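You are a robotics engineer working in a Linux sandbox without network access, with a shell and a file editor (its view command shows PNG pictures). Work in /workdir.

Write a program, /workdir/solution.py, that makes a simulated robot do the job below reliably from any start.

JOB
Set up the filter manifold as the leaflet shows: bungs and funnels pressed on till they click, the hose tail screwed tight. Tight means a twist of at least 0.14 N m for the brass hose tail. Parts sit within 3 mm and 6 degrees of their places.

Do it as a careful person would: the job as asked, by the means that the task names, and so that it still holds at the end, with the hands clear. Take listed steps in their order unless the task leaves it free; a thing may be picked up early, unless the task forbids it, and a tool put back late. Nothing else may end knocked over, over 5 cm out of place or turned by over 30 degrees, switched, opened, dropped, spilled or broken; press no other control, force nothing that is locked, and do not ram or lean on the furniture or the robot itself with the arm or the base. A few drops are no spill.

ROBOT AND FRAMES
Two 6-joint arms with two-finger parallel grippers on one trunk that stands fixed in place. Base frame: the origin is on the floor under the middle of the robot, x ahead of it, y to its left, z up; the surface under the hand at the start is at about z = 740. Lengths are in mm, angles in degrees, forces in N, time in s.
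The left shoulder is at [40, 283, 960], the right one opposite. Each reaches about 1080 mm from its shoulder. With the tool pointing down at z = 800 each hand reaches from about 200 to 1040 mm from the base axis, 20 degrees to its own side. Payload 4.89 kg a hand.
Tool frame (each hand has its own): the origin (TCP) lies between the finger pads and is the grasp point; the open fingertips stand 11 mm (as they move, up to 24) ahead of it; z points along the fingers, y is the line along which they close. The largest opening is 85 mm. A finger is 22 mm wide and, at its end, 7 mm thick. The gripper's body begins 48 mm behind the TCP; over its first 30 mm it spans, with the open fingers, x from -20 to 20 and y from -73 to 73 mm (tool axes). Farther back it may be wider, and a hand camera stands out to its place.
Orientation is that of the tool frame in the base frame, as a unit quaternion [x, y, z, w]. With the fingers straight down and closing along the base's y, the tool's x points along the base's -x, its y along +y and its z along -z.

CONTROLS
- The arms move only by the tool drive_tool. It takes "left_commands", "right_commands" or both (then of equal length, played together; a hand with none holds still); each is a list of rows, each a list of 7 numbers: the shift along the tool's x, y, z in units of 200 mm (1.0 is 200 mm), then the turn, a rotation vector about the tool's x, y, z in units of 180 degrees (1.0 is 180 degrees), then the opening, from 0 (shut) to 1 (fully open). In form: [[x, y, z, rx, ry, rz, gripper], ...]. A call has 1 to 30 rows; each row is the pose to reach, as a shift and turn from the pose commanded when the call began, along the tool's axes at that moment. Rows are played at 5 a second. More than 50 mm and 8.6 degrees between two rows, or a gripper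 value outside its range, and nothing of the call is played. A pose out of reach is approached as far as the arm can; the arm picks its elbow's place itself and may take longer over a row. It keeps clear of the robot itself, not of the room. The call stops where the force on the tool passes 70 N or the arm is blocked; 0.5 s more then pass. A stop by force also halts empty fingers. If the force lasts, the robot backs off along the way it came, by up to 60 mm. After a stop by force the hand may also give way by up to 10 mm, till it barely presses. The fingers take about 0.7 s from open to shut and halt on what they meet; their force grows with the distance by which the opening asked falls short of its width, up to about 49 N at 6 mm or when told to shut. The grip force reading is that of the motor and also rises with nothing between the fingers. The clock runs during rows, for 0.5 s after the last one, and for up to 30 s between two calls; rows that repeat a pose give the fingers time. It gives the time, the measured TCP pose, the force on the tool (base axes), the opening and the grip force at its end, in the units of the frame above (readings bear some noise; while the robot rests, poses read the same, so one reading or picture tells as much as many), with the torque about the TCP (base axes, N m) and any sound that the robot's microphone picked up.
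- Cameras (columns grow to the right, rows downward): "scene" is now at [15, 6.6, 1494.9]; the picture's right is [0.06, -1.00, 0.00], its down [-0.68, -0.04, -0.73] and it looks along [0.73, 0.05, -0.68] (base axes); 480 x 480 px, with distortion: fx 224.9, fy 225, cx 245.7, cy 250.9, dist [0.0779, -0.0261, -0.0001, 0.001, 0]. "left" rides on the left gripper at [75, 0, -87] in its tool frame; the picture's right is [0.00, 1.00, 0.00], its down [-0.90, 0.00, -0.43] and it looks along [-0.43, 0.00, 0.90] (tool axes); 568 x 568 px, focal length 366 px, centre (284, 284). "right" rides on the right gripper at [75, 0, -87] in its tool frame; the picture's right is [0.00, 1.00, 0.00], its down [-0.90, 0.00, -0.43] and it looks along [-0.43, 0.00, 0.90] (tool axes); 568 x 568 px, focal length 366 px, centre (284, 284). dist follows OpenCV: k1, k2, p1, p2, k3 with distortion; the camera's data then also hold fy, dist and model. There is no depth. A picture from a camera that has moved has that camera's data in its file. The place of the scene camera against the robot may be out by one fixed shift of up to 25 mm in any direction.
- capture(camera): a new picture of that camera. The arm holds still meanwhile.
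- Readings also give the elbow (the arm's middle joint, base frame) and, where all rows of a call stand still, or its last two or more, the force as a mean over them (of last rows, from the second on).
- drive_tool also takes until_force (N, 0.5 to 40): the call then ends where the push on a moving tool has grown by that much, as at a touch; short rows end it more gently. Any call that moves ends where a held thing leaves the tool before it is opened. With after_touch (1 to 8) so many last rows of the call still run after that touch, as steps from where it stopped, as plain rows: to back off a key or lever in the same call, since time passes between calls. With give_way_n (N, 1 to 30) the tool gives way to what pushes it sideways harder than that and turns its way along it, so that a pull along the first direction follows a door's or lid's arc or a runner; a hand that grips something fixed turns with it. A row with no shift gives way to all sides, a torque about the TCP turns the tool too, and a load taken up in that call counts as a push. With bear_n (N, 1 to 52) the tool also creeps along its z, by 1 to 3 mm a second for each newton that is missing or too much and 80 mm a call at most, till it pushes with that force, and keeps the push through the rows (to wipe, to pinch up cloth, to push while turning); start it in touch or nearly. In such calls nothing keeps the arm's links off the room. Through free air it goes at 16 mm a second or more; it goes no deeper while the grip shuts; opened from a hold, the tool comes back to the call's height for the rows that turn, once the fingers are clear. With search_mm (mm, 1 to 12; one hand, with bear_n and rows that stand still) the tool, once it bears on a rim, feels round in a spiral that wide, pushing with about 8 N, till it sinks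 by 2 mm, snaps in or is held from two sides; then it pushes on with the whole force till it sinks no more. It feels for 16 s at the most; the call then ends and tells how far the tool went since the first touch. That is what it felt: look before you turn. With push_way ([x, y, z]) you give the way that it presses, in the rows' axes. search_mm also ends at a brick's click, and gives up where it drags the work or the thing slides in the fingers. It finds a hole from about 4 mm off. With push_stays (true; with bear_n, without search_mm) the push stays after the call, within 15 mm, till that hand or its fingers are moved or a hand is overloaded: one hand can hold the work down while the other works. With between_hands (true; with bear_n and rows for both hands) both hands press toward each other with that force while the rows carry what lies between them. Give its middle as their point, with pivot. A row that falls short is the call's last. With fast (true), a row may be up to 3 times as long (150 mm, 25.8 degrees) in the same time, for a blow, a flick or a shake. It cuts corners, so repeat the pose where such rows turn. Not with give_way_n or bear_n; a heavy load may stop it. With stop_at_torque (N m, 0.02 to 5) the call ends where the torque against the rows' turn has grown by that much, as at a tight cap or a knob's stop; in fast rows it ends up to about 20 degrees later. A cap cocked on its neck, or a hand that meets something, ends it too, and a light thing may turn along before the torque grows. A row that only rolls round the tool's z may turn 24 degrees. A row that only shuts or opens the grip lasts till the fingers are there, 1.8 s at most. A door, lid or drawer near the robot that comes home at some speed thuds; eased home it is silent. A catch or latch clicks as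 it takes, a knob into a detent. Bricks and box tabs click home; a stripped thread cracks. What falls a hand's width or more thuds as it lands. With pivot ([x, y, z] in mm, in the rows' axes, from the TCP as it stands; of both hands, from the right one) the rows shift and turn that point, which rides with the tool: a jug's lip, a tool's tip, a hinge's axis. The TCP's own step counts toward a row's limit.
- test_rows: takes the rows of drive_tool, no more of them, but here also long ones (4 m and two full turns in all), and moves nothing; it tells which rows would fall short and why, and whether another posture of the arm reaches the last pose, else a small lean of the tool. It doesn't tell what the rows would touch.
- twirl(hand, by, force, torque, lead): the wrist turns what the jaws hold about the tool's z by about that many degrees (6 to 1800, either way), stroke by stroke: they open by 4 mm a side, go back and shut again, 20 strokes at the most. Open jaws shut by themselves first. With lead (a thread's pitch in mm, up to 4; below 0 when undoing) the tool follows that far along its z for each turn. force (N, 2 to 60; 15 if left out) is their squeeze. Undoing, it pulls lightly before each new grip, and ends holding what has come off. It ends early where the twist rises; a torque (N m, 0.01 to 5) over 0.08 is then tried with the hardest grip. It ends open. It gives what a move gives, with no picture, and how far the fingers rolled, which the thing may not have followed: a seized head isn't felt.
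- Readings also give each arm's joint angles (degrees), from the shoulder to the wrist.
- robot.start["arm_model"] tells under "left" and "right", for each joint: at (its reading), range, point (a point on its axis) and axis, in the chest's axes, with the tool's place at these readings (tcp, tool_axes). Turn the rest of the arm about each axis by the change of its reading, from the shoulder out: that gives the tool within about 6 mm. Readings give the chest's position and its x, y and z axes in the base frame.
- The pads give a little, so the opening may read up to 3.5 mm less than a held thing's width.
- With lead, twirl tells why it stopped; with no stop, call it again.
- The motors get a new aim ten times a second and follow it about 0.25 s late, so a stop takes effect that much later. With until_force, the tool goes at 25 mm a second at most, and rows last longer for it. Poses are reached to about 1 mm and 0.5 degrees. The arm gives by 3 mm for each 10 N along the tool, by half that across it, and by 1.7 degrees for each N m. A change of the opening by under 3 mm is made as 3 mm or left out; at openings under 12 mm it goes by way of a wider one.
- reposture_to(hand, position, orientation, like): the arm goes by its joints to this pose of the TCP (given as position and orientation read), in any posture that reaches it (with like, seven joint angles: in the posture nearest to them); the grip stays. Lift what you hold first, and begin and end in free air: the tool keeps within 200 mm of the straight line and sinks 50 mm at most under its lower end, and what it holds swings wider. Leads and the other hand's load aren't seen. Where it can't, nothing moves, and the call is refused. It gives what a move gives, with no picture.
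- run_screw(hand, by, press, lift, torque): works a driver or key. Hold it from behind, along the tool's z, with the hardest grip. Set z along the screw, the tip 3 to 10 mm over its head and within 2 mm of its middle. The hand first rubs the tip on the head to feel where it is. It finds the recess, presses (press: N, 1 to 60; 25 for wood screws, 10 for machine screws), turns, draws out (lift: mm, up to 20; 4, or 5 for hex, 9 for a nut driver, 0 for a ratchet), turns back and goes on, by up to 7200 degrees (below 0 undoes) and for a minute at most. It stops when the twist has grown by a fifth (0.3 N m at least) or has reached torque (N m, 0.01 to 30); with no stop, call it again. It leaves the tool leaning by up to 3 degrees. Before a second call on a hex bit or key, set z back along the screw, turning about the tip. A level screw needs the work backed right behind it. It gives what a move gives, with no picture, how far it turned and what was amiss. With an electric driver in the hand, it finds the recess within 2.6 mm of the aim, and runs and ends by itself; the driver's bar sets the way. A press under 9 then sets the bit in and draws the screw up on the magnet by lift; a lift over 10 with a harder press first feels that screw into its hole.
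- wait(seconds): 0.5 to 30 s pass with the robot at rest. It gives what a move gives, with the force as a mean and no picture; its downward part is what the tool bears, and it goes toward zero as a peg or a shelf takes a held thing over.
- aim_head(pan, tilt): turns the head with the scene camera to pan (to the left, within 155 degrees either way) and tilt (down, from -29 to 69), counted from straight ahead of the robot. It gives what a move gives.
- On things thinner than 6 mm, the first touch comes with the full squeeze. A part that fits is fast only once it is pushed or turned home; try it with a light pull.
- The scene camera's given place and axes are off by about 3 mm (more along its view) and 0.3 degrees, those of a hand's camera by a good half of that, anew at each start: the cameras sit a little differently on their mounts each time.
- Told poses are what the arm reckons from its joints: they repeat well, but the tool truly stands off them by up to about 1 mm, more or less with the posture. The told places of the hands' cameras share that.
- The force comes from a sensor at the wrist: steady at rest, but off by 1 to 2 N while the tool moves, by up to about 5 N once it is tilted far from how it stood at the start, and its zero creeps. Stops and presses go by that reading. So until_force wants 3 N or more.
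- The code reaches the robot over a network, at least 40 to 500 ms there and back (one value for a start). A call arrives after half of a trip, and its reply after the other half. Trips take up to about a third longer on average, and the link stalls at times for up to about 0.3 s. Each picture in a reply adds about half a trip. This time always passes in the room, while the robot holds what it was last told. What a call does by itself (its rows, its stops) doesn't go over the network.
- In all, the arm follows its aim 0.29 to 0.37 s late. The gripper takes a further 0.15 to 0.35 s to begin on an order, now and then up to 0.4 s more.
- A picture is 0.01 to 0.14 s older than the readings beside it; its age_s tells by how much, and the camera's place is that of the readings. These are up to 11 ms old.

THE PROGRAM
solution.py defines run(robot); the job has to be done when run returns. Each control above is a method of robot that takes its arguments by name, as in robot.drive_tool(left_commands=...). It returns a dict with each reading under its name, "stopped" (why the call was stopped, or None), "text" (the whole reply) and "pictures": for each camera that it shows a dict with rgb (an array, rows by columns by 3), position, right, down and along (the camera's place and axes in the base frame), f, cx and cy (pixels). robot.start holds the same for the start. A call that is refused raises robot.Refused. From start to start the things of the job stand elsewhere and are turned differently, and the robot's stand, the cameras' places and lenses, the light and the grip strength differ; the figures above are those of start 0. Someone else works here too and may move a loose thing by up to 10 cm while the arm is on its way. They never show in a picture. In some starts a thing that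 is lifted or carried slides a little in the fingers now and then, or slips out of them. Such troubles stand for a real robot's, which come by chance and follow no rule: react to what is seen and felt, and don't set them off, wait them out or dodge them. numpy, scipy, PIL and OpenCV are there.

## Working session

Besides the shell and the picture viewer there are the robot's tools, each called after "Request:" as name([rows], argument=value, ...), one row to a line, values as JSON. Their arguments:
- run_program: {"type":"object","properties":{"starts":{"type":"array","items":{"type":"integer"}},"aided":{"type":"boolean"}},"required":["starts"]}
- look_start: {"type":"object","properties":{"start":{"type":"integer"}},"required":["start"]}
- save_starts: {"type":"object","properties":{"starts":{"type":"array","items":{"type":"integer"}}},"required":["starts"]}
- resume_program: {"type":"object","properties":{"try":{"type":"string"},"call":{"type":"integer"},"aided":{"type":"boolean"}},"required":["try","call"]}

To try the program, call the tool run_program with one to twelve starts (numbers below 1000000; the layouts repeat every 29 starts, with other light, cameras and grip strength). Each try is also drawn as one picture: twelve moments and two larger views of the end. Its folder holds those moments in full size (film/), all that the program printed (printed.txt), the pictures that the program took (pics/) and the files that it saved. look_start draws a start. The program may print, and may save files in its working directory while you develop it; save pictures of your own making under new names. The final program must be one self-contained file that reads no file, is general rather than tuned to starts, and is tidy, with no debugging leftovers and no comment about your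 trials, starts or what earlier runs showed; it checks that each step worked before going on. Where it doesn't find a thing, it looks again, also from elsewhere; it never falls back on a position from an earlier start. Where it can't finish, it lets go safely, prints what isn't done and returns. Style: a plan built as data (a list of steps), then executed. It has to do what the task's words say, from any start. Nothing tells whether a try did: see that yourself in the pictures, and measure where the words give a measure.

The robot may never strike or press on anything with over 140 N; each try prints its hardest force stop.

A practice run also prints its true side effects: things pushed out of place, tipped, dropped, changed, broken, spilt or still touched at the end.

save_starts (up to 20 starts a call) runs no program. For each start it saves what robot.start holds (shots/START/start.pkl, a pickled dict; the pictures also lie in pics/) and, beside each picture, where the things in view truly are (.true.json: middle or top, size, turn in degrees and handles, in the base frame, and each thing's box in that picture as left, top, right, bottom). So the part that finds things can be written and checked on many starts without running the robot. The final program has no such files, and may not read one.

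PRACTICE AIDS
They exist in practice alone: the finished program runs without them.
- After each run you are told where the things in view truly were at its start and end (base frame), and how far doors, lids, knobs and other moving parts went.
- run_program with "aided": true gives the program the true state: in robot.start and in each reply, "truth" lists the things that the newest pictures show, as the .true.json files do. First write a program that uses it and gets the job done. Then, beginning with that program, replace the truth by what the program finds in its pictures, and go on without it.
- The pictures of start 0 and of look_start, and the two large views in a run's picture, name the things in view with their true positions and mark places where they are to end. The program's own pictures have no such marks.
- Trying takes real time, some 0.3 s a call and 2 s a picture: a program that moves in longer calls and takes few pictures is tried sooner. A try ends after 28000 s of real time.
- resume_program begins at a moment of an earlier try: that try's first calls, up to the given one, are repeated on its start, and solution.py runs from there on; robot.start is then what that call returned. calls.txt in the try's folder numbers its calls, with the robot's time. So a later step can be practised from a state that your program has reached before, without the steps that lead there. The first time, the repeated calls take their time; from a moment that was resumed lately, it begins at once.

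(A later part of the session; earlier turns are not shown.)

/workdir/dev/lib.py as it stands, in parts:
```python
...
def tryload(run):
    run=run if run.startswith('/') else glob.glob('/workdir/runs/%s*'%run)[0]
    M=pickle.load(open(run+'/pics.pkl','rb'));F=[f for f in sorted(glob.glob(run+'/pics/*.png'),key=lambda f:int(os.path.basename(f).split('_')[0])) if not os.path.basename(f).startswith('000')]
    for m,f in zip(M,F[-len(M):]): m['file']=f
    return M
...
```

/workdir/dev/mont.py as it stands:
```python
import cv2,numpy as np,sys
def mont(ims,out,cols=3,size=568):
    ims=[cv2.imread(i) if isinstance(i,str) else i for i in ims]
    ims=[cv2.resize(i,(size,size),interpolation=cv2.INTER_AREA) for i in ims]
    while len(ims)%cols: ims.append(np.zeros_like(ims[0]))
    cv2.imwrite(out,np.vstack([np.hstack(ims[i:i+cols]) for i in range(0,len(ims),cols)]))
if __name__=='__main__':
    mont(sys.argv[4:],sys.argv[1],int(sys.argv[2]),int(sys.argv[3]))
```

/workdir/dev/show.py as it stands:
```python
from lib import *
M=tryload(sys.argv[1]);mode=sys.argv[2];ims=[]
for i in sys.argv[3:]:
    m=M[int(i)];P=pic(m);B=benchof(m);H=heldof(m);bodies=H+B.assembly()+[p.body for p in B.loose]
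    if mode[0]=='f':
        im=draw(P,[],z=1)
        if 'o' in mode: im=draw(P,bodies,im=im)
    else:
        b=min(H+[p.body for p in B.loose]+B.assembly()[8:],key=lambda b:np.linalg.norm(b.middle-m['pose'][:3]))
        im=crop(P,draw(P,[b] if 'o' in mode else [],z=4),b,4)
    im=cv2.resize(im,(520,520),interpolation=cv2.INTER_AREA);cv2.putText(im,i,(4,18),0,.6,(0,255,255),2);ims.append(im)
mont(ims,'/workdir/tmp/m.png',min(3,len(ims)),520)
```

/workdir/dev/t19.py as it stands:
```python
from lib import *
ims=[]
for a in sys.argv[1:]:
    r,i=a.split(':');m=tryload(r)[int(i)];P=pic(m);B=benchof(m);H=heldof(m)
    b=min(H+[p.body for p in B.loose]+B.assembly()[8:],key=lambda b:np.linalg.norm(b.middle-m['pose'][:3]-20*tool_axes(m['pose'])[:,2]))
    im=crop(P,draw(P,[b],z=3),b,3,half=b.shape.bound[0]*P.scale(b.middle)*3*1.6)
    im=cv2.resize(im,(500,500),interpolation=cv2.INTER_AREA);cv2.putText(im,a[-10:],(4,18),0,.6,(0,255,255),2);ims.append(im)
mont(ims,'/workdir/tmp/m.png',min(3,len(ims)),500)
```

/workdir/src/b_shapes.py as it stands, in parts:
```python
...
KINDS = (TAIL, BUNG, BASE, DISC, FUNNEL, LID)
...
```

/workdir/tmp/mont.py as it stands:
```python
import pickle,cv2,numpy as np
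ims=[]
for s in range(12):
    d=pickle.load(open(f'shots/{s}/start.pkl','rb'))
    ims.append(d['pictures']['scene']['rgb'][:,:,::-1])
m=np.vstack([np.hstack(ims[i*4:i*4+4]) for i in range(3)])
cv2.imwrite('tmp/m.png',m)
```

```bash
cd /workdir && grep -n -A40 -m1 '!!!!!' runs/019_start55/log.txt | cut -c1-230; echo; grep -n -B6 -A6 -m1 '!!!!!' runs/019_start32/log.txt | cut -c1-230; echo; awk '$1>=355 && $1<=400' runs/019_start32/log.txt | cut -c1-230
```

```text
285: 189  407.1 !!!!! Trouble the support disc is not seen on its seat
286- 189  407.1 +++ recover
287- 190  409.6    l set_opening<withdraw<free_hand 3  [775.7 204.9 949.7  -2.6   0.3  -0. ] F [-0.2, 0.1, 0.0] o 85.1 g 0.1  
288- 191  410.7    l withdraw<free_hand<recover 2  [ 775.5  204.7 1019.6   -2.6    0.3   -0. ] F [-0.3, 0.0, 0.2] o 85.1 g 0.0  
289- 192  411.9    l move<travel<view 2  [ 808.4  204.5 1020.7   -0.    -9.8    0.2] F [-0.4, -0.6, -0.3] o 85.1 g 0.1  
290- 193  411.9    l PICTURE 59 view<recover
291- 194  414.0    l move<travel<view 2  [828.4 204.3 973.4  -0.  -15.2   0.2] F [-0.1, -1.2, 0.0] o 85.1 g 0.1  
292- 195  414.0    l PICTURE 60 view<review<recover
293- 195  414.0       manifold True sup 0.55 n 702 ch [-0.4 -0.   0.   0.   0.  -0.2] ERR [1.  0.1] -0.1
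294- 195  414.0       seated True sup 0.97 n 0 ch [0.4 0.1 1.1 0.  0.  0.1] support disc True ERR [ 0.6  0.2 -0.5] tilt 0.0 true 0
295- 196  415.9    l move<travel<view 3  [805.6 101.7 949.3  -0.1 -15.2  -0.1] F [-1.1, -0.3, 0.0] o 85.1 g 0.1  
296- 197  415.9    l PICTURE 61 view<review<recover
297- 197  415.9       manifold True sup 0.53 n 1154 ch [0.2 0.2 0.  0.  0.  0.1] ERR [1.2 0.2] 0.1
298- 197  415.9       seated True sup 0.62 n 0 ch [-0.3  0.4  0.7  0.   0.   1. ] filter base True ERR [1.1 0.1 0. ] tilt 0.0 true 0
299- 198  417.9    l move<travel<view 3  [771.9  -0.5 954.3  -0.  -10.   -0.1] F [-1.0, 0.4, 0.0] o 85.1 g 0.0  
300- 199  417.9    l PICTURE 62 view<review<recover
301- 199  417.9       manifold True sup 0.56 n 977 ch [0.  0.3 0.  0.  0.  0.1] ERR [1.3 0.5] 0.2
302- 199  417.9       seated True sup 0.59 n 0 ch [ 0.2 -0.3  0.8  0.   0.   0.3] filter base True ERR [0.8 1.  0. ] tilt 0.0 true 0
303- 200  419.6    l move<travel<view 2  [754.  -62.3 928.1  -0.1 -10.1  -7.5] F [-0.5, -1.2, 0.7] o 85.1 g 0.0  
304- 201  419.6    l PICTURE 63 view<review<recover
305- 201  419.6       manifold True sup 0.55 n 735 ch [ 0.4 -0.3  0.   0.   0.  -0. ] ERR [1.7 0.2] 0.1
306- 201  419.6       seated True sup 0.57 n 0 ch [-0.1 -0.1 -1.5  0.   0.   1.8] hose tail True 
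307- 202  419.6    l PICTURE 64 check
308- 202  419.6       manifold True sup 0.55 n 735 ch [-0.1  0.1  0.   0.   0.  -0.1] ERR [1.6 0.3] 0.1
309- 202  419.6       seated False sup 0.00 n 0 ch [0. 0. 0. 0. 0. 0.] support disc False ERR [ 1.   0.5 -0.5] tilt 0.0 true 0
310- 202  419.6 !!!!! Trouble the support disc is not seen on its seat
311- 202  419.6 +++ recover
312- 203  422.1    l set_opening<withdraw<free_hand 3  [754.4 -61.7 928.3  -0.2 -10.1  -7.4] F [-0.1, -1.0, 0.9] o 85.1 g 0.1  
313- 204  423.2    l withdraw<free_hand<recover 2  [766.8 -52.9 996.3  -0.1 -10.1  -7.5] F [-0.4, -0.9, -0.1] o 85.1 g 0.1  
314- 205  424.3    l move<travel<view 1  [ 761.5  -25.  1019.1   -0.    -4.9   -7.6] F [-0.6, -0.5, 0.2] o 85.1 g 0.1  
315- 206  424.3    l PICTURE 65 view<recover
316- 207  426.6    l move<travel<view 6  [829.1 204.7 974.8   0.  -14.9  -0.1] F [-1.2, -0.7, 0.0] o 85.1 g 0.0  
317- 208  426.6    l PICTURE 66 view<review<recover
318- 208  426.6       manifold True sup 0.55 n 713 ch [-0.4 -0.   0.   0.   0.  -0.1] ERR [1.1 0.2] -0.0
319- 208  426.6       seated True sup 0.98 n 0 ch [0.4 0.1 1.1 0.  0.  0.1] support disc True ERR [ 0.7  0.4 -0.5] tilt 0.0 true 0
320- 209  428.6    l move<travel<view 3  [805.7 101.5 949.1  -0.  -14.9   0.1] F [-0.8, 0.1, -0.1] o 85.1 g 0.0  
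321- 210  428.6    l PICTURE 67 view<review<recover
322- 210  428.6       manifold True sup 0.52 n 1150 ch [-0.  -0.1  0.   0.   0.   0.1] ERR [1.1 0.1] 0.1
323- 210  428.6       seated True sup 0.62 n 0 ch [-0.3  0.4  0.8  0.   0.   0.8] filter base True ERR [1. 0. 0.] tilt 0.0 true 0
324- 211  430.6    l move<travel<view 3  [771.8  -0.3 954.1   0.1 -10.3   0.1] F [-0.5, -0.5, 0.1] o 85.1 g 0.0  
325- 212  430.6    l PICTURE 68 view<review<recover

33-  32   77.5    l move<travel<approach 7  [900.9  35.1 835.8 112.5  16.6 -14.7] F [-1.2, 0.3, -1.0] o 32.8 g 0.0  
34-  33   77.5    l PICTURE 14 approach<carry
35-  33   77.5       confirm hose tail [930.8   2.5 751.4] True sup 0.57 n 0 ch [ 0. -0. -0.  0.  0.  0.] 
36-  34   82.8    l feel<approach<carry 15 {'until_force': 8} [920.4  17.9 771.  113.9  17.1 -14.4] F [-1.3, 0.9, -0.6] o 32.8 g 0.0  
37-  35   82.8    l PICTURE 15 pick<carry
38-  35   82.8       confirm hose tail [930.8   2.5 751.4] False sup 0.09 n 0 ch [ -4.3  -0.7   0.    0.    0.  179.1] 
39:  35   82.8 !!!!! Trouble the hose tail is not between the fingers
40-  35   82.8 +++ recover
41-  36   85.3    l set_opening<withdraw<free_hand 3  [920.4  17.9 771.  113.9  17.1 -14.4] F [-1.1, 0.5, -0.8] o 54.8 g 0.2  
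42-  37   86.7    l withdraw<free_hand<recover 2  [900.6  35.  834.4 113.9  17.2 -14.4] F [-0.8, 1.1, -1.4] o 54.8 g 0.1  
43-  38   90.8    l move<travel<view 16  [ 854.3   17.9 1015.4   -0.1   10.     0.1] F [-0.2, -0.2, -0.4] o 84.8 g 0.1  
44-  39   90.8    l PICTURE 16 view<recover
45-  40   93.3    l move<travel<view 3  [870.4  70.7 933.9   0.1   0.   -7.6] F [0.2, 0.0, -0.4] o 84.8 g 0.0  

 355  747.6    l move<travel<view 6  [ 879.9  346.5 1007.7    0.    -5.    -0.1] F [0.2, -0.6, 0.6] o 84.8 g 0.1  
 356  747.6    l PICTURE 114 view<review<recover
 356  747.6       manifold True sup 0.61 n 932 ch [ 0.9 -1.2  0.   0.   0.   0. ] ERR [-1.1  0.2] 0.2
 357  750.6    l move<travel<view 3  [ 881.3  256.4 1007.1   -0.1   -5.1   -7.3] F [-0.2, 0.0, 0.2] o 84.8 g 0.1  
 358  750.6    l PICTURE 115 view<review<recover
 358  750.6       manifold True sup 0.56 n 1271 ch [-0.4  0.4  0.   0.   0.  -0.1] ERR [-1.5  0.6] 0.1
 359  752.7    l move<travel<view 3  [ 870.6  135.7 1010.4    0.1   -0.     0.1] F [-0.1, -0.5, 0.5] o 84.8 g 0.0  
 360  752.7    l PICTURE 116 view<review<recover
 360  752.7       manifold True sup 0.64 n 1016 ch [-0.4  0.2  0.   0.   0.  -0.1] ERR [-1.9  0.8] 0.0
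 360  752.7       seated False sup 0.31 n 0 ch [-6.3 -5.   3.2  0.   0.  14.7] funnel False ERR [  -1.9 -103.9    0. ] tilt 0.0 true 0
 360  752.7       seated True sup 0.95 n 0 ch [-0.4 -0.2 -0.2  0.   0.   1.7] support disc True ERR [-0.9  0.1 -0.5] tilt 0.0 true 0
 361  755.3    l move<travel<view 3  [869.7  70.4 932.9   0.1   0.1  -7.3] F [-0.5, -0.6, 0.4] o 84.8 g 0.0  
 362  755.3    l PICTURE 117 view<review<recover
 362  755.3       manifold True sup 0.63 n 682 ch [-0.3  0.1  0.   0.   0.   0.1] ERR [-2.2  0.9] 0.1
 362  755.3       seated True sup 0.68 n 0 ch [ 0.1  0.  -0.1  0.   0.   0.1] hose tail True 
 362  755.3 --- pick funnel [722.8 142.5 766.9] [-1. -0.  0.] left 40 [712.8 142.5 771.3   0.4  43.3   0.3] [702.7 368.2 784.1  50.  -28.9 -34.5] False
 363  759.8    l move<travel<view 3  [777.7 141.2 893.4  -0.2 -14.9  -0.1] F [0.6, -0.4, 0.7] o 84.8 g 0.1  
 364  759.8    l PICTURE 118 view<approach<carry
 365  763.2    l move<travel<approach 8  [665.  141.2 822.7   0.6  43.2   0.3] F [-1.8, -0.5, 0.3] o 76.0 g 0.0  
 366  763.2    l PICTURE 119 approach<carry
 366  763.2       confirm funnel [722.8 142.7 766.9] True sup 0.64 n 0 ch [-0.6  0.5 -0.1  0.   0.   0.1] ERR [-2.2  0.7 -0.1] tilt 88.3 true 88
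 367  767.9    l feel<approach<carry 15 {'until_force': 8} [712.6 142.4 771.8   0.5  43.1   0.2] F [-2.3, -0.7, 0.4] o 76.0 g 0.0  
 368  767.9    l PICTURE 120 pick<carry
 368  767.9       confirm funnel [722.8 142.7 766.9] False sup 0.37 n 0 ch [-0.   0.8  0.6  0.   0.   2.4] ERR [-2.2  0.7 -0.1] tilt 88.3 true 88
 368  767.9 !!!!! Trouble the funnel is not between the fingers
 368  767.9 +++ recover
 369  770.4    l set_opening<withdraw<free_hand 3  [712.5 142.4 771.7   0.5  43.1   0.2] F [-2.3, -0.8, 0.4] o 84.8 g 0.0  
 370  771.7    l withdraw<free_hand<recover 2  [665.5 142.1 821.6   0.6  43.1   0.3] F [-1.7, -0.2, -0.2] o 84.8 g 0.0  
 371  775.1    l move<travel<view 8  [ 767.9  143.  1016.9   -0.   -14.7    0. ] F [0.7, -0.3, 0.2] o 84.8 g 0.0  
 372  775.1    l PICTURE 121 view<recover
 373  778.6    l move<travel<view 6  [ 879.2  344.2 1008.2    0.    -5.2   -0.1] F [0.0, -0.6, 0.5] o 84.8 g 0.1  
 374  778.6    l PICTURE 122 view<review<recover
 374  778.6       manifold True sup 0.61 n 956 ch [ 1.  -0.9  0.   0.   0.   0. ] ERR [-1.1  0. ] 0.2
 375  781.5    l move<travel<view 2  [ 881.9  257.9 1006.7    0.1   -5.2   -7.3] F [0.0, -0.4, -0.1] o 84.8 g 0.1  
 376  781.5    l PICTURE 123 view<review<recover
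 376  781.5       manifold True sup 0.58 n 1271 ch [-0.3  0.7  0.   0.   0.  -0.1] ERR [-1.5  0.8] 0.1
 377  783.6    l move<travel<view 3  [ 869.9  134.4 1011.    -0.2    0.2   -0. ] F [-0.6, -0.4, 0.2] o 84.8 g 0.0  
 378  783.6    l PICTURE 124 view<review<recover
 378  783.6       manifold True sup 0.62 n 1011 ch [-0.3  0.1  0.   0.   0.  -0. ] ERR [-1.9  0.9] 0.0
 378  783.6       seated False sup 0.38 n 0 ch [-5.2 -4.   4.7  0.   0.  11. ] funnel False ERR [  -1.8 -103.8    0. ] tilt 0.0 true 0
 378  783.6       seated True sup 0.95 n 0 ch [-0.3 -0.2  0.1  0.   0.   1.9] support disc True ERR [-0.8  0.2 -0.5] tilt 0.0 true 0
 379  787.1    l move<travel<view 3  [870.2  70.2 934.4  -0.1   0.1  -7.5] F [-0.4, 0.2, -0.2] o 84.8 g 0.2  
 380  787.1    l PICTURE 125 view<review<recover
 380  787.1       manifold True sup 0.61 n 681 ch [-0.4  0.5  0.   0.   0.   0.1] ERR [-2.2  1.4] 0.2
 380  787.1       seated True sup 0.67 n 0 ch [ 0.1 -0.  -0.3  0.   0.   0.1] hose tail True 
 380  787.1 --- pick funnel [722.8 142.7 766.9] [-1. -0.  0.] left 40 [712.8 142.6 771.3   0.5  43.3   0.4] [702.7 368.2 784.1  50.  -28.9 -34.5] False
 381  790.8    l move<travel<view 3  [776.5 141.5 893.3  -0.1 -14.8  -0.2] F [0.7, -0.7, 0.9] o 84.8 g 0.2  
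 382  790.8    l PICTURE 126 view<approach<carry
 383  794.1    l move<travel<approach 8  [664.5 141.4 822.6   0.4  43.4   0.3] F [-2.0, -0.7, -0.2] o 76.0 g 0.1  
 384  794.1    l PICTURE 127 approach<carry
 384  794.1       confirm funnel [722.9 142.5 766.9] True sup 0.64 n 0 ch [-0.5  0.  -0.1  0.   0.   0.1] ERR [-2.1  0.5 -0.1] tilt 88.3 true 88
 385  798.6    l feel<approach<carry 15 {'until_force': 8} [713.  142.5 771.2   0.4  43.3   0.4] F [-2.2, -0.4, 0.0] o 76.0 g 0.0  
 386  798.6    l PICTURE 128 pick<carry
 386  798.6       confirm funnel [722.9 142.5 766.9] False sup 0.36 n 0 ch [-0.   1.4  0.7  0.   0.   2.4] ERR [-2.1  0.5 -0.1] tilt 88.3 true 88
 386  798.6 !!!!! Trouble the funnel is not between the fingers
 386  798.6 +++ recover
 387  801.0    l set_opening<withdraw<free_hand 3  [712.9 142.5 771.4   0.4  43.4   0.4] F [-2.3, -0.5, 0.1] o 84.8 g 0.1  
 388  802.3    l withdraw<free_hand<recover 2  [665.  141.7 821.6   0.2  43.4   0.2] F [-1.9, -0.8, -0.6] o 84.8 g 0.0  
 389  804.9    l move<travel<view 8  [ 770.   142.7 1017.3    0.5  -14.9   -0.3] F [0.4, -0.4, 1.2] o 84.8 g 0.1  
 390  804.9    l PICTURE 129 view<recover
 391  808.4    l move<travel<view 6  [ 880.5  345.1 1007.9    0.3   -5.3    0.2] F [-0.3, -0.4, 0.4] o 84.8 g 0.0  
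 392  808.4    l PICTURE 130 view<review<recover
 392  808.4       manifold True sup 0.61 n 938 ch [ 1.  -1.4  0.   0.   0.   0.1] ERR [-1.1  0. ] 0.2
 393  811.1    l move<travel<view 2  [ 881.7  258.  1006.2   -0.2   -5.2   -7.3] F [-0.2, -0.3, -0.1] o 84.8 g 0.0  
 394  811.1    l PICTURE 131 view<review<recover
 394  811.1       manifold True sup 0.57 n 1272 ch [-0.1  0.6  0.   0.   0.  -0.2] ERR [-1.3  0.6] 0.1
 395  813.2    l move<travel<view 3  [ 870.2  134.1 1011.    -0.1    0.1   -0.1] F [-0.5, -0.9, 0.0] o 84.8 g 0.1  
 396  813.2    l PICTURE 132 view<review<recover
 396  813.2       manifold True sup 0.62 n 1007 ch [-0.6  0.2  0.   0.   0.  -0. ] ERR [-1.9  0.9] 0.1
 396  813.2       seated False sup 0.34 n 0 ch [-6.3 -4.9  4.   0.   0.  14.8] funnel False ERR [  -1.8 -103.8    0. ] tilt 0.0 true 0
 396  813.2       seated True sup 0.94 n 0 ch [-0.4 -0.2 -0.2  0.   0.   1.8] support disc True ERR [-0.8  0.2 -0.5] tilt 0.0 true 0
 397  816.7    l move<travel<view 3  [870.3  69.1 934.1   0.5  -0.1  -7.7] F [-0.7, 0.1, -0.1] o 84.8 g 0.0  
 398  816.7    l PICTURE 133 view<review<recover
 398  816.7       manifold True sup 0.61 n 684 ch [-0.3  0.4  0.   0.   0.   0.1] ERR [-2.2  1.3] 0.2
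 398  816.7       seated True sup 0.73 n 0 ch [ 0.  -0.   0.   0.   0.   0.1] hose tail True 
 398  816.7 --- pick funnel [722.9 142.5 766.9] [-1. -0.  0.] left 40 [712.9 142.4 771.3   0.4  43.3   0.3] [702.7 368.2 784.1  50.  -28.9 -34.5] False
 399  821.2    l move<travel<view 3  [777.6 142.9 892.5  -0.2 -14.7   0.1] F [0.3, -0.7, 0.4] o 84.8 g 0.0  
 400  821.2    l PICTURE 134 view<approach<carry
```

```bash
cd /workdir/dev && grep -B3 -m1 'not between the fingers' ../runs/019_start30/log.txt | cut -c1-200; grep -B3 'not between the fingers' ../runs/019_start39/log.txt | head -5| cut -c1-200; grep -B4 -m1 '!!!!!' ../runs/019_start55/log.txt | cut -c1-200; grep -B3 'lid is not between the fingers' ../runs/019_start30/log.txt | cut -c1-200 | head -12
```

```text
 134  307.7    l feel<approach<carry 15 {'until_force': 8} [563.8 450.9 786.6  20.1   0.   -0.1] F [0.0, 0.4, 0.1] o 74.5 g 0.0  
 135  307.7    l PICTURE 40 pick<carry
 135  307.7       confirm filter base [563.9 450.6 765. ] False sup 0.02 n 0 ch [-0.2  0.5 -0.1  0.   0.   0. ] ERR [-98.1  47.6  -1. ] tilt 0.0 true 90
 135  307.7 !!!!! Trouble the filter base is not between the fingers
 327  746.5    l feel<approach<carry 15 {'until_force': 8} [ 683.9 -195.9  771.5  -10.5   42.8   -7.6] F [-1.2, 0.6, 0.2] o 76.5 g 0.1  
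 328  746.5    l PICTURE 101 pick<carry
 328  746.5       confirm funnel [ 693.7 -197.9  766.9] False sup 0.52 n 0 ch [-0.2 -1.1  1.2  0.   0.   2.2] ERR [ 0.7 -0.9 -0.1] tilt 88.3 true 88
 328  746.5 !!!!! Trouble the funnel is not between the fingers
--
 188  407.1    l withdraw<carry 2  [775.7 205.  949.9  -2.7   0.4  -0.4] F [-0.5, 0.0, 0.3] o 64.3 g 0.1  
 189  407.1    l PICTURE 58 check
 189  407.1       manifold True sup 0.52 n 837 ch [-0.3  0.2  0.   0.   0.  -0.1] ERR [1.4 0.1] 0.1
 189  407.1       seated False sup 0.82 n 0 ch [-0.2 -0.   0.6  0.   0.   7.7] support disc True ERR [ 0.7  0.3 -0.5] tilt 0.0 true 0
 189  407.1 !!!!! Trouble the support disc is not seen on its seat
 374  703.3    r feel<approach<carry 15 {'until_force': 8} [ 524.1 -139.6  776.    20.1    4.6    1.6] F [-0.5, 0.6, 0.0] o 38.1 g 0.1  
 375  703.3    r PICTURE 120 pick<carry
 375  703.3       confirm lid [ 525.5 -139.5  753. ] False sup 0.70 n 0 ch [ 0.5  0.1 -0.1  0.   0.   0. ] ERR [-0.5 -0.5  0. ] tilt 0.0 true 0
 375  703.3 !!!!! Trouble the lid is not between the fingers
--
 392  738.8    r feel<approach<carry 15 {'until_force': 8} [ 524.1 -139.6  775.8   19.9    4.7    1.8] F [-0.3, 0.3, -0.3] o 38.1 g 0.0  
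 393  738.8    r PICTURE 127 pick<carry
 393  738.8       confirm lid [ 525.6 -139.3  753. ] False sup 0.70 n 0 ch [ 0.4 -0.1 -0.1  0.   0.   0. ] ERR [-0.4 -0.3  0. ] tilt 0.0 true 0
 393  738.8 !!!!! Trouble the lid is not between the fingers
--
 410  775.4    r feel<approach<carry 15 {'until_force': 8} [ 524.2 -139.9  775.8   19.9    4.6    1.7] F [-0.8, 0.5, 0.0] o 37.6 g 0.0  
 411  775.4    r PICTURE 134 pick<carry
```

```bash
cd /workdir/dev && python3 t19.py 019_start32:15 019_start32:120 019_start39:101 019_start30:120 019_start55:58 019_start55:60
```

```text
(no output)
```

View /workdir/tmp/m.png

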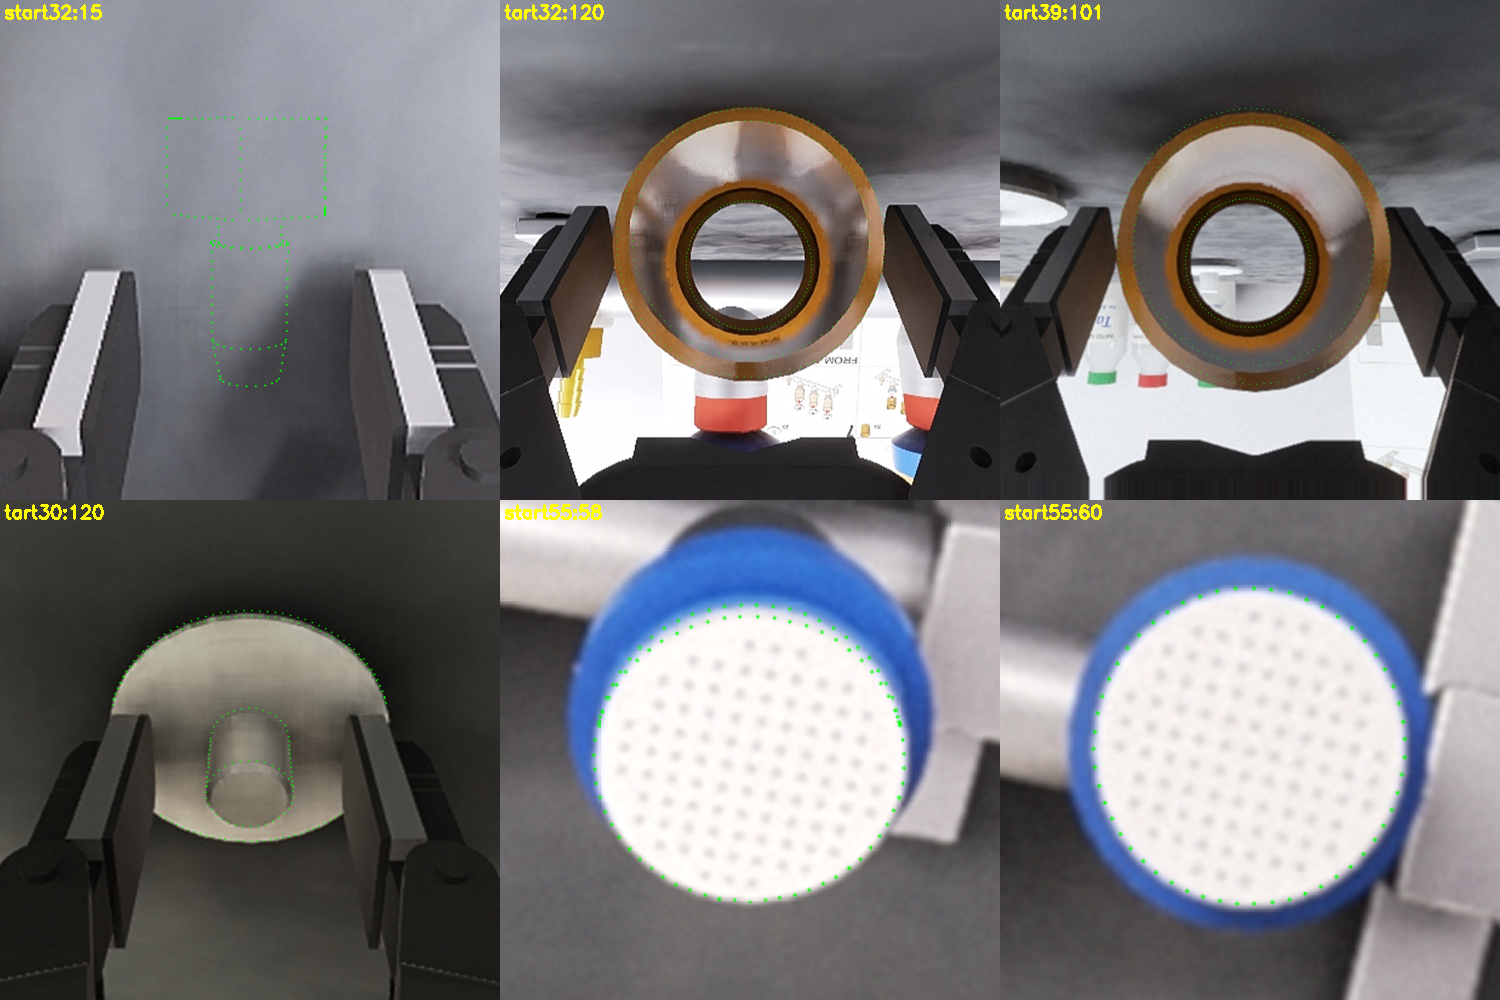

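```bash
cd /workdir && awk '$1>=285 && $1<=345' runs/019_start34/log.txt | cut -c1-220; ls runs/019_start34 runs/019_start34/film; grep -n '!!!!!' runs/019_start34/log.txt
```

```text
 285  519.0    l move<travel<view 1  [ 741.8  -88.7 1019.3   -0.1    0.1   -7.5] F [-0.5, -1.0, 0.6] o 85.2 g 0.2  
 286  519.0    l PICTURE 92 view<recover
 287  521.2    l move<travel<view 6  [786.2 148.9 974.7   0.3 -15.1  -0.2] F [0.2, -2.8, 0.8] o 85.2 g 0.1  
 288  521.2    l PICTURE 93 view<review<recover
 288  521.2       manifold True sup 0.58 n 667 ch [-1.7 -0.8  0.   0.   0.   0.2] ERR [ 1.8 -0. ] -0.2
 288  521.2       seated True sup 0.97 n 0 ch [0.1 0.1 1.5 0.  0.  0.2] support disc True ERR [ 2.   0.3 -0.5] tilt 0.0 true 0
 289  523.2    l move<travel<view 3  [775.3  43.1 978.7   0.   -9.9   0.1] F [-0.6, -2.1, 0.4] o 85.2 g 0.0  
 290  523.2    l PICTURE 94 view<review<recover
 290  523.2       manifold True sup 0.54 n 1005 ch [0.3 0.5 0.  0.  0.  0.1] ERR [2.1 0.5] -0.0
 290  523.2       seated True sup 0.96 n 0 ch [-0.4  0.5  1.7  0.   0.   0.5] support disc True ERR [ 1.8 -0.2 -0.5] tilt 0.0 true 0
 291  524.8    l move<travel<view 2  [766.6 -44.8 980.1   0.2  -5.   -7.4] F [-0.2, -1.5, 0.1] o 85.2 g 0.1  
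 292  524.8    l PICTURE 95 view<review<recover
 292  524.8       manifold True sup 0.52 n 807 ch [-0.2 -0.3  0.   0.   0.   0.1] ERR [1.9 0.3] 0.1
 292  524.8       seated True sup 0.95 n 0 ch [ 0.4 -0.2  1.6  0.   0.   1.9] support disc True ERR [ 1.6  0.6 -0.5] tilt 0.0 true 0
 293  526.6    l move<travel<view 3  [ 757.6 -125.4  933.5   -0.1   -0.1   -7.6] F [-0.6, -1.8, -0.3] o 85.2 g 0.2  
 294  526.6    l PICTURE 96 view<review<recover
 294  526.6       manifold True sup 0.50 n 689 ch [ 1.4  0.2  0.   0.   0.  -0.4] ERR [3.2 0.4] -0.3
 294  526.6       seated True sup 0.55 n 0 ch [-0.2 -0.  -0.9  0.   0.   0.4] hose tail True 
 295  526.6    l PICTURE 97 check
 295  526.6       manifold True sup 0.51 n 689 ch [ 0.1  0.   0.   0.   0.  -0. ] ERR [3.3 0.4] -0.3
 295  526.6       seated True sup 0.74 n 0 ch [-0.1 -0.5  0.   0.   0.   6.1] support disc True ERR [ 2.4  0.7 -0.5] tilt 0.0 true 0
 295  526.6 --- pick funnel [ 557.  -157.1  766.9] [-0.6 -0.8  0. ] left 40 [ 550.6 -164.8  771.3 -120.8   31.4   31.1] [621.1  66.4 784.1 -20.   42.3 -15.4] False
 296  534.2    l move<travel<approach 22  [ 515.5 -198.5  821.3 -120.8   31.5   31.2] F [-0.4, 1.7, 0.0] o 76.0 g 0.0  
 297  534.2    l PICTURE 98 approach<carry
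 297  534.2       confirm funnel [ 557.8 -157.   766.9] True sup 0.60 n 0 ch [-0.   0.   0.5  0.   0.   0. ] ERR [ 1.8  0.  -0.1] tilt 88.3 true 88
 298  538.2    l feel<approach<carry 15 {'until_force': 8} [ 551.1 -164.9  771.3 -120.8   31.5   31.2] F [-0.3, 0.9, -0.3] o 76.0 g 0.1  
 299  538.2    l PICTURE 99 pick<carry
 299  538.2       confirm funnel [ 556.9 -157.2  766.9] True sup 0.66 n 0 ch [-0.9 -0.2  0.6  0.   0.   0. ] ERR [ 0.9 -0.2 -0.1] tilt 88.3 true 88
 300  540.4    l set_opening<pick<carry 3  [ 551.1 -165.1  771.5 -120.8   31.5   31.2] F [0.0, 1.1, -0.4] o 53.6 g 63.2  
 301  540.4    l PICTURE 100 pick<carry
 301  540.4       note sup 0.66 n 313 ch [ 0.   0.5  0.5  0.4 -0.2  0.5] at [ 0.3 -0.1  5.7] ERR [ 0.4 -0.1  0.5] tilt 88.7 true 88
 302  541.8    l move<pick<carry 2  [ 551.5 -164.6  816.5 -120.9   31.5   31.1] F [-0.6, 1.5, -0.1] o 42.0 g 0.1 the held thing left the tool; the comman 
 302  541.8 !!!!! Trouble the part has left the fingers
 302  541.8 +++ recover
 303  544.0    l set_opening<withdraw<free_hand 3  [ 551.6 -164.7  816.8 -120.9   31.5   31.1] F [-0.2, 1.7, -0.1] o 64.8 g 0.0  
 304  545.1    l withdraw<free_hand<recover 2  [ 516.  -199.1  867.2 -120.9   31.6   31. ] F [0.9, 1.9, -0.2] o 64.8 g 0.0  
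 305  549.4    l move<travel<view 18  [ 608.4 -164.8 1016.7   -0.1  -15.1    0.1] F [-0.6, -2.7, 0.3] o 85.2 g 0.1  
 306  549.4    l PICTURE 101 view<recover
 307  552.4    l move<travel<view 9  [ 785.8  149.1 1000.6   -0.2  -15.2    0. ] F [-0.4, -2.6, 0.1] o 85.2 g 0.0  
 308  552.4    l PICTURE 102 view<review<recover
 308  552.4       manifold True sup 0.58 n 684 ch [-1.6 -0.1  0.   0.   0.   0.2] ERR [1.8 0.3] -0.1
 308  552.4       seated False sup 0.34 n 0 ch [ 7.3 -5.   2.4  0.   0.  14.3] funnel False ERR [172.9 314.6 117. ] tilt 0.0 true 88
 308  552.4       seated True sup 0.96 n 0 ch [0.2 0.1 1.4 0.  0.  0.2] support disc True ERR [ 1.9  0.6 -0.5] tilt 0.0 true 0
 309  554.5    l move<travel<view 3  [776.5  44.4 977.3   0.1  -9.9  -0. ] F [-0.8, -1.8, 0.4] o 85.2 g 0.1  
 310  554.5    l PICTURE 103 view<review<recover
 310  554.5       manifold True sup 0.53 n 998 ch [ 0.1 -0.   0.   0.   0.   0.1] ERR [1.9 0.3] -0.1
 310  554.5       seated True sup 0.96 n 0 ch [-0.4  0.5  1.7  0.   0.   0.5] support disc True ERR [ 1.7 -0.4 -0.5] tilt 0.0 true 0
 311  556.1    l move<travel<view 2  [767.2 -45.8 980.5  -0.2  -5.1  -7.4] F [-0.5, -1.7, 0.2] o 85.2 g 0.2  
 312  556.1    l PICTURE 104 view<review<recover
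 312  556.1       manifold True sup 0.51 n 806 ch [-0.   0.2  0.   0.   0.   0.1] ERR [2.  0.5] 0.1
 312  556.1       seated True sup 0.94 n 0 ch [ 0.4 -0.2  1.7  0.   0.   1.8] support disc True ERR [ 1.6  0.8 -0.5] tilt 0.0 true 0
 313  557.9    l move<travel<view 3  [ 758.4 -125.1  933.3    0.1    0.    -7.2] F [-0.5, -1.4, 0.2] o 85.2 g 0.0  
 314  557.9    l PICTURE 105 view<review<recover
 314  557.9       manifold True sup 0.51 n 691 ch [ 1.3  0.   0.   0.   0.  -0.3] ERR [3.2 0.5] -0.3
 314  557.9       seated True sup 0.50 n 0 ch [-0.1  0.1 -0.8  0.   0.   0.6] hose tail True 
 314  557.9 --- pick funnel [ 559.6 -165.5  766.9] [-0.6 -0.8  0. ] left 40 [ 552.8 -172.4  771.6 -126.3   31.1   24.2] [595.8  66.5 783.8 -20.   47.  -17.1] False
 315  565.0    l move<travel<approach 22  [ 518.6 -200.8  826.  -125.8   31.    24.4] F [-0.6, 0.9, 0.5] o 76.5 g 0.0  
 316  565.0    l PICTURE 106 approach<carry
 316  565.0       confirm funnel [ 559.1 -165.9  766.9] True sup 0.68 n 0 ch [-0.   0.   0.4  0.   0.   0. ] ERR [ 1.1  0.1 -0.1] tilt 88.3 true 88
 317  569.3    l feel<approach<carry 15 {'until_force': 8} [ 553.2 -173.   771.8 -126.2   31.1   24.2] F [-0.1, 1.9, -0.3] o 76.5 g 0.0  
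 318  569.3    l PICTURE 107 pick<carry
 318  569.3       confirm funnel [ 558.6 -165.7  766.9] True sup 0.64 n 0 ch [-0.5  0.3  0.9  0.   0.   0.1] ERR [ 0.6  0.3 -0.1] tilt 88.3 true 88
 319  570.4    l move<pick<carry 1  [ 551.  -173.   771.8 -126.3   31.2   24. ] F [-0.3, 1.2, 0.2] o 76.5 g 0.1  
 320  573.0    l set_opening<pick<carry 3  [ 551.  -173.1  771.9 -126.2   31.1   24.2] F [0.3, 1.7, 3.1] o 54.5 g 63.4  
 321  573.0    l PICTURE 108 pick<carry
 321  573.0       note sup 0.62 n 331 ch [ 0.4 -0.3  0.4  0.2 -0.2 -0.1] at [0.7 0.6 6.5] ERR [0.9 0.1 0.3] tilt 88.6 true 88
 322  574.3    l move<pick<carry 2  [ 551.2 -172.7  816.  -126.3   31.2   24. ] F [-1.4, 1.7, -0.5] o 54.5 g 62.6  
 323  577.5    l move<travel<stage 22  [570.8 -63.9 889.7 -77.6  38.1   5.3] F [-0.4, 1.2, 0.2] o 0.0 g 41.5 the held thing left the tool; the comman {'heard': 'thud'}
 323  577.5 !!!!! Trouble the part has left the fingers
 323  577.5 +++ recover
 324  579.3    l set_opening<withdraw<free_hand 3  [570.9 -63.8 889.7 -77.6  38.1   5.3] F [-0.2, 1.2, 0.2] o 22.0 g 0.2  {'heard': 'thud, thud'}
 325  580.4    l withdraw<free_hand<recover 2  [527.6 -70.2 944.  -77.6  38.1   5.3] F [0.2, 2.6, 0.5] o 22.0 g 0.0  
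 326  583.7    l move<travel<view 13  [ 626.9  -63.4 1017.    -0.   -15.1    0.1] F [-0.7, -2.8, 0.6] o 85.2 g 0.1  
 327  583.7    l PICTURE 109 view<recover
 328  586.2    l move<travel<view 6  [ 786.8  148.4 1000.5   -0.1  -15.2    0. ] F [-0.1, -2.0, 0.5] o 85.2 g 0.0  
 329  586.2    l PICTURE 110 view<review<recover
 329  586.2       manifold True sup 0.58 n 685 ch [-1.5 -0.3  0.   0.   0.   0.1] ERR [1.8 0.2] -0.1
 329  586.2       seated False sup 0.30 n 0 ch [-1.6  1.   1.2  0.   0.   2.7] funnel False ERR [119.9 402.5 117. ] tilt 0.0 true 88
 329  586.2       seated True sup 0.96 n 0 ch [0.2 0.1 1.4 0.  0.  0.3] support disc True ERR [ 1.9  0.5 -0.5] tilt 0.0 true 0
 330  588.5    l move<travel<view 3  [776.4  43.3 978.   -0.1  -9.8  -0.1] F [-0.1, -1.8, -0.1] o 85.2 g 0.0  
 331  588.5    l PICTURE 111 view<review<recover
 331  588.5       manifold True sup 0.53 n 1003 ch [ 0.5 -0.1  0.   0.   0.   0.1] ERR [2.3 0.1] -0.0
 331  588.5       seated True sup 0.97 n 0 ch [-0.4  0.5  1.6  0.   0.   0.5] support disc True ERR [ 2.  -0.6 -0.5] tilt 0.0 true 0
 332  590.1    l move<travel<view 2  [767.8 -45.9 980.9   0.1  -5.   -7.3] F [-0.4, -2.3, 0.4] o 85.2 g 0.0  
 333  590.1    l PICTURE 112 view<review<recover
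 333  590.1       manifold True sup 0.51 n 806 ch [-0.5 -0.2  0.   0.   0.   0.1] ERR [ 1.8 -0. ] 0.0
 333  590.1       seated True sup 0.95 n 0 ch [ 0.4 -0.2  1.7  0.   0.   1.8] support disc True ERR [ 1.4  0.3 -0.5] tilt 0.0 true 0
 334  591.9    l move<travel<view 3  [ 757.5 -124.9  933.1    0.2   -0.3   -7.6] F [-1.2, -1.5, -0.4] o 85.2 g 0.2  
 335  591.9    l PICTURE 113 view<review<recover
 335  591.9       manifold True sup 0.52 n 689 ch [ 1.8  0.3  0.   0.   0.  -0.3] ERR [3.5 0.3] -0.3
 335  591.9       seated True sup 0.53 n 0 ch [-0.2 -0.1 -0.6  0.   0.   0.3] hose tail True 
 335  591.9 !!!!! Trouble no grip brings the funnel to its place
 335  591.9 +++ recover
 336  594.6    l set_opening<withdraw<free_hand 3  [ 757.4 -125.   933.2    0.3   -0.1   -7.7] F [-0.9, -1.4, -0.3] o 85.2 g 0.0  
 337  595.8    l withdraw<free_hand<recover 2  [ 758.1 -115.9 1002.1    0.3   -0.1   -7.7] F [-0.8, -1.5, 0.5] o 85.2 g 0.0  
 338  596.7    l move<travel<view 1  [ 740.9  -88.5 1019.6   -0.2    0.2   -7.7] F [-0.9, -1.0, 0.0] o 85.2 g 0.1  
 339  596.7    l PICTURE 114 view<recover
 340  599.9    l move<travel<view 6  [ 787.1  148.  1000.7    0.1  -14.8    0.2] F [-0.5, -2.6, 0.5] o 85.2 g 0.1  
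 341  599.9    l PICTURE 115 view<review<recover
 341  599.9       manifold True sup 0.57 n 683 ch [-1.9 -0.3  0.   0.   0.   0.2] ERR [1.7 0. ] -0.1
 341  599.9       seated False sup 0.31 n 0 ch [ 7.3  4.6  2.9  0.   0.  13.7] funnel False ERR [119.8 402.3 117. ] tilt 0.0 true 88
 341  599.9       seated True sup 0.95 n 0 ch [0.2 0.1 1.5 0.  0.  0.3] support disc True ERR [ 1.8  0.3 -0.5] tilt 0.0 true 0
 342  602.8    l move<travel<view 3  [775.9  44.  979.2   0.1 -10.4  -0.1] F [-0.6, -2.3, -0.1] o 85.2 g 0.0  
 343  602.8    l PICTURE 116 view<review<recover
 343  602.8       manifold True sup 0.53 n 997 ch [0.3 0.4 0.  0.  0.  0.1] ERR [2.  0.4] -0.0
 343  602.8       seated True sup 0.97 n 0 ch [-0.4  0.5  1.4  0.   0.   0.4] support disc True ERR [ 1.7 -0.3 -0.5] tilt 0.0 true 0
 344  604.6    l move<travel<view 2  [766.5 -44.8 980.7  -0.1  -4.7  -7.3] F [-1.0, -2.5, -0.2] o 85.2 g 0.0  
 345  604.6    l PICTURE 117 view<review<recover
 345  604.6       manifold True sup 0.52 n 805 ch [0.2 0.3 0.  0.  0.  0.1] ERR [2.2 0.7] 0.0
 345  604.6       seated True sup 0.95 n 0 ch [ 0.4 -0.3  1.5  0.   0.   2. ] support disc True ERR [ 1.8  1.  -0.5] tilt 0.0 true 0
runs/019_start34:
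calls.txt
film
film.png
log.txt
pics
pics.pkl
printed.txt
solution.py

runs/019_start34/film:
00_0s.png
01_25s.png
02_44s.png
03_85s.png
04_109s.png
05_210s.png
06_260s.png
07_307s.png
08_384s.png
09_479s.png
10_565s.png
11_692s.png
128:  94  237.7 !!!!! Trouble the bung is not between the fingers
149: 106  253.4 !!!!! Trouble the bung is not where it was
394: 256  489.8 !!!!! Trouble the support disc is not seen on its seat
419: 269  502.2 !!!!! Trouble the support disc is not seen on its seat
444: 282  514.3 !!!!! Trouble the support disc is not seen on its seat
480: 302  541.8 !!!!! Trouble the part has left the fingers
516: 323  577.5 !!!!! Trouble the part has left the fingers
539: 335  591.9 !!!!! Trouble no grip brings the funnel to its place
562: 347  606.4 !!!!! Trouble no grip brings the funnel to its place
585: 359  619.2 !!!!! Trouble no grip brings the funnel to its place
608: 371  631.8 !!!!! Trouble no grip brings the funnel to its place
631: 383  644.4 !!!!! Trouble no grip brings the funnel to its place
654: 395  656.8 !!!!! Trouble no grip brings the funnel to its place
677: 407  670.9 !!!!! Trouble no grip brings the funnel to its place
700: 419  683.5 !!!!! Trouble no grip brings the funnel to its place
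```

```bash
cd /workdir && grep -B12 -A6 'left the fingers' runs/019_start50/log.txt | cut -c1-220; cat runs/019_start34/printed.txt | head -40
```

```text
  47   98.8    l PICTURE 18 set_down<stage<carry
  47   98.8 --- pick hose tail [575.5 -85.3 760. ] [0. 0. 1.] left 7 [575.5 -85.3 766.3  -1.4   0.   -0. ] [734.8  18.9 814.3 -57.6   0.   -0. ] True
  48  103.0    l move<travel<approach 12  [575.3 -84.6 836.7  -1.4  -0.5  -0.1] F [0.3, 0.1, 0.1] o 44.4 g 0.0  
  49  103.0    l PICTURE 19 approach<carry
  49  103.0       confirm hose tail [575.1 -85.2 760. ] True sup 0.73 n 0 ch [ 0. -0.  0.  0.  0.  0.] 
  50  107.5    l feel<approach<carry 15 {'until_force': 8} [574.7 -85.3 766.1  -2.2   0.1  -0. ] F [0.3, 0.0, 0.4] o 44.4 g 0.1  
  51  107.5    l PICTURE 20 pick<carry
  51  107.5       confirm hose tail [575.6 -85.  760. ] True sup 0.68 n 0 ch [0.5 0.2 0.2 0.  0.  0. ] 
  52  110.0    l set_opening<pick<carry 3  [575.  -85.2 766.1  -2.2   0.1  -0. ] F [0.2, 0.2, 0.2] o 22.3 g 60.5  
  53  110.0    l PICTURE 21 pick<carry
  53  110.0       note sup 0.69 n 187 ch [-0.3 -1.5  0.2  0.4 -0.  -0.2] at [-0.3 -1.5 18.9] 
  54  111.7    l move<pick<carry 2  [574.9 -85.2 811.2  -2.2   0.1  -0. ] F [0.0, -0.3, -0.4] o 0.0 g 43.5 the held thing left the tool; the comman 
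  54  111.7 !!!!! Trouble the part has left the fingers
  54  111.7 +++ recover
  55  113.5    l set_opening<withdraw<free_hand 3  [574.9 -85.2 811.2  -2.2   0.1  -0. ] F [0.0, 0.0, -0.6] o 22.1 g 0.1  
  56  114.8    l withdraw<free_hand<recover 2  [575.  -85.2 880.8  -2.2   0.2  -0.1] F [0.2, -0.2, -0.3] o 22.1 g 0.1  
  57  116.6    l move<travel<view 4  [ 631.7  -85.2 1016.    -0.1  -14.9    0.1] F [-0.4, 0.7, -0.2] o 85.1 g 0.1  
  58  116.6    l PICTURE 22 view<recover
  59  119.1    l move<travel<view 5  [777.8  18.8 928.3  -0.1 -10.3  -0.1] F [-0.1, 0.6, -0.5] o 85.1 g 0.0  
Stopped: no grip brings the funnel to its place. Not done: funnel 1, funnel 2, funnel 3, lid 1, lid 2, lid 3, the last look, clearing the hands.
calls 422 pics 149 real 834 cpu 74 ['94:the bung is not between the fingers', '106:the bung is not where it was', '256:the support disc is not seen on its seat', '269:the support disc is not seen on its seat', '282:the support disc is not seen on its seat', '302:the part has left the fingers', '323:the part has left the fingers', '335:no grip brings the funnel to its place', '347:no grip brings the funnel to its place', '359:no grip brings the funnel to its place', '371:no grip brings the funnel to its place', '383:no grip brings the funnel to its place', '395:no grip brings the funnel to its place', '407:no grip brings the funnel to its place', '419:no grip brings the funnel to its place']
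```

```bash
cd /workdir/dev && python3 show.py 019_start34 fo 101 108 109 114; cat ../runs/019_start34/calls.txt | sed -n 320,326p | cut -c1-300; python3 - <<'E'
from lib import *
M=tryload('019_start34')
for i in (101,108,109,114,119):
    print(i,[(t['name'][:6],t['centre'],t['tilt']) for t in M[i]['truth'] if 'amber' in t['name'] or 'lid' in t['name']])
    print([(KINDS[k].name,o.round()) for k,o,a in M[i]['loose']])
E
```

```text
320 573.0 s drive_tool
321 573.1 s capture
322 574.3 s drive_tool
323 577.5 s drive_tool
324 579.3 s drive_tool
325 580.4 s drive_tool
326 583.7 s drive_tool
101 [('funnel', [676.0, -368.0, 753.0], 0), ('funnel', [871.0, -182.0, 753.0], 0), ('funnel', [859.0, -82.0, 753.0], 0), ('amber ', [574.0, -288.0, 767.0], 88), ('amber ', [999.0, -322.0, 767.0], 88), ('amber ', [558.0, -166.0, 767.0], 88)]
[('lid', array([861., -81., 740.])), ('funnel', array([1000., -288.,  766.])), ('funnel', array([ 575., -254.,  766.])), ('lid', array([ 678., -367.,  740.])), ('lid', array([ 872., -182.,  740.]))]
108 [('funnel', [676.0, -368.0, 753.0], 0), ('funnel', [871.0, -182.0, 753.0], 0), ('funnel', [859.0, -82.0, 753.0], 0), ('amber ', [574.0, -288.0, 767.0], 88), ('amber ', [999.0, -322.0, 767.0], 88), ('amber ', [558.0, -166.0, 767.0], 88)]
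[('lid', array([861., -81., 740.])), ('funnel', array([1000., -288.,  766.])), ('funnel', array([ 575., -254.,  766.])), ('lid', array([ 677., -367.,  740.])), ('lid', array([ 872., -182.,  740.]))]
109 [('funnel', [676.0, -368.0, 753.0], 0), ('funnel', [871.0, -182.0, 753.0], 0), ('funnel', [859.0, -82.0, 753.0], 0), ('amber ', [209.0, -34.0, 72.0], 88), ('amber ', [999.0, -322.0, 767.0], 88), ('amber ', [611.0, -254.0, 767.0], 88)]
[('lid', array([861., -81., 740.])), ('funnel', array([1000., -288.,  766.])), ('funnel', array([ 575., -254.,  766.])), ('lid', array([ 677., -367.,  740.])), ('lid', array([ 872., -182.,  740.]))]
114 [('funnel', [676.0, -368.0, 753.0], 0), ('funnel', [871.0, -182.0, 753.0], 0), ('funnel', [859.0, -82.0, 753.0], 0), ('amber ', [209.0, -34.0, 72.0], 88), ('amber ', [999.0, -322.0, 767.0], 88), ('amber ', [611.0, -254.0, 767.0], 88)]
[('lid', array([861., -81., 740.])), ('funnel', array([1000., -288.,  766.])), ('funnel', array([ 575., -254.,  766.])), ('lid', array([ 677., -367.,  740.])), ('lid', array([ 871., -182.,  740.])), ('funnel', array([ 626., -285.,  766.]))]
119 [('funnel', [676.0, -368.0, 753.0], 0), ('funnel', [871.0, -182.0, 753.0], 0), ('funnel', [859.0, -82.0, 753.0], 0), ('amber ', [209.0, -34.0, 72.0], 88), ('amber ', [999.0, -322.0, 767.0], 88), ('amber ', [611.0, -254.0, 767.0], 88)]
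[('lid', array([861., -81., 740.])), ('funnel', array([1000., -288.,  766.])), ('funnel', array([ 575., -254.,  766.])), ('lid', array([ 677., -368.,  740.])), ('lid', array([ 872., -182.,  740.])), ('funnel', array([ 626., -285.,  766.]))]
```

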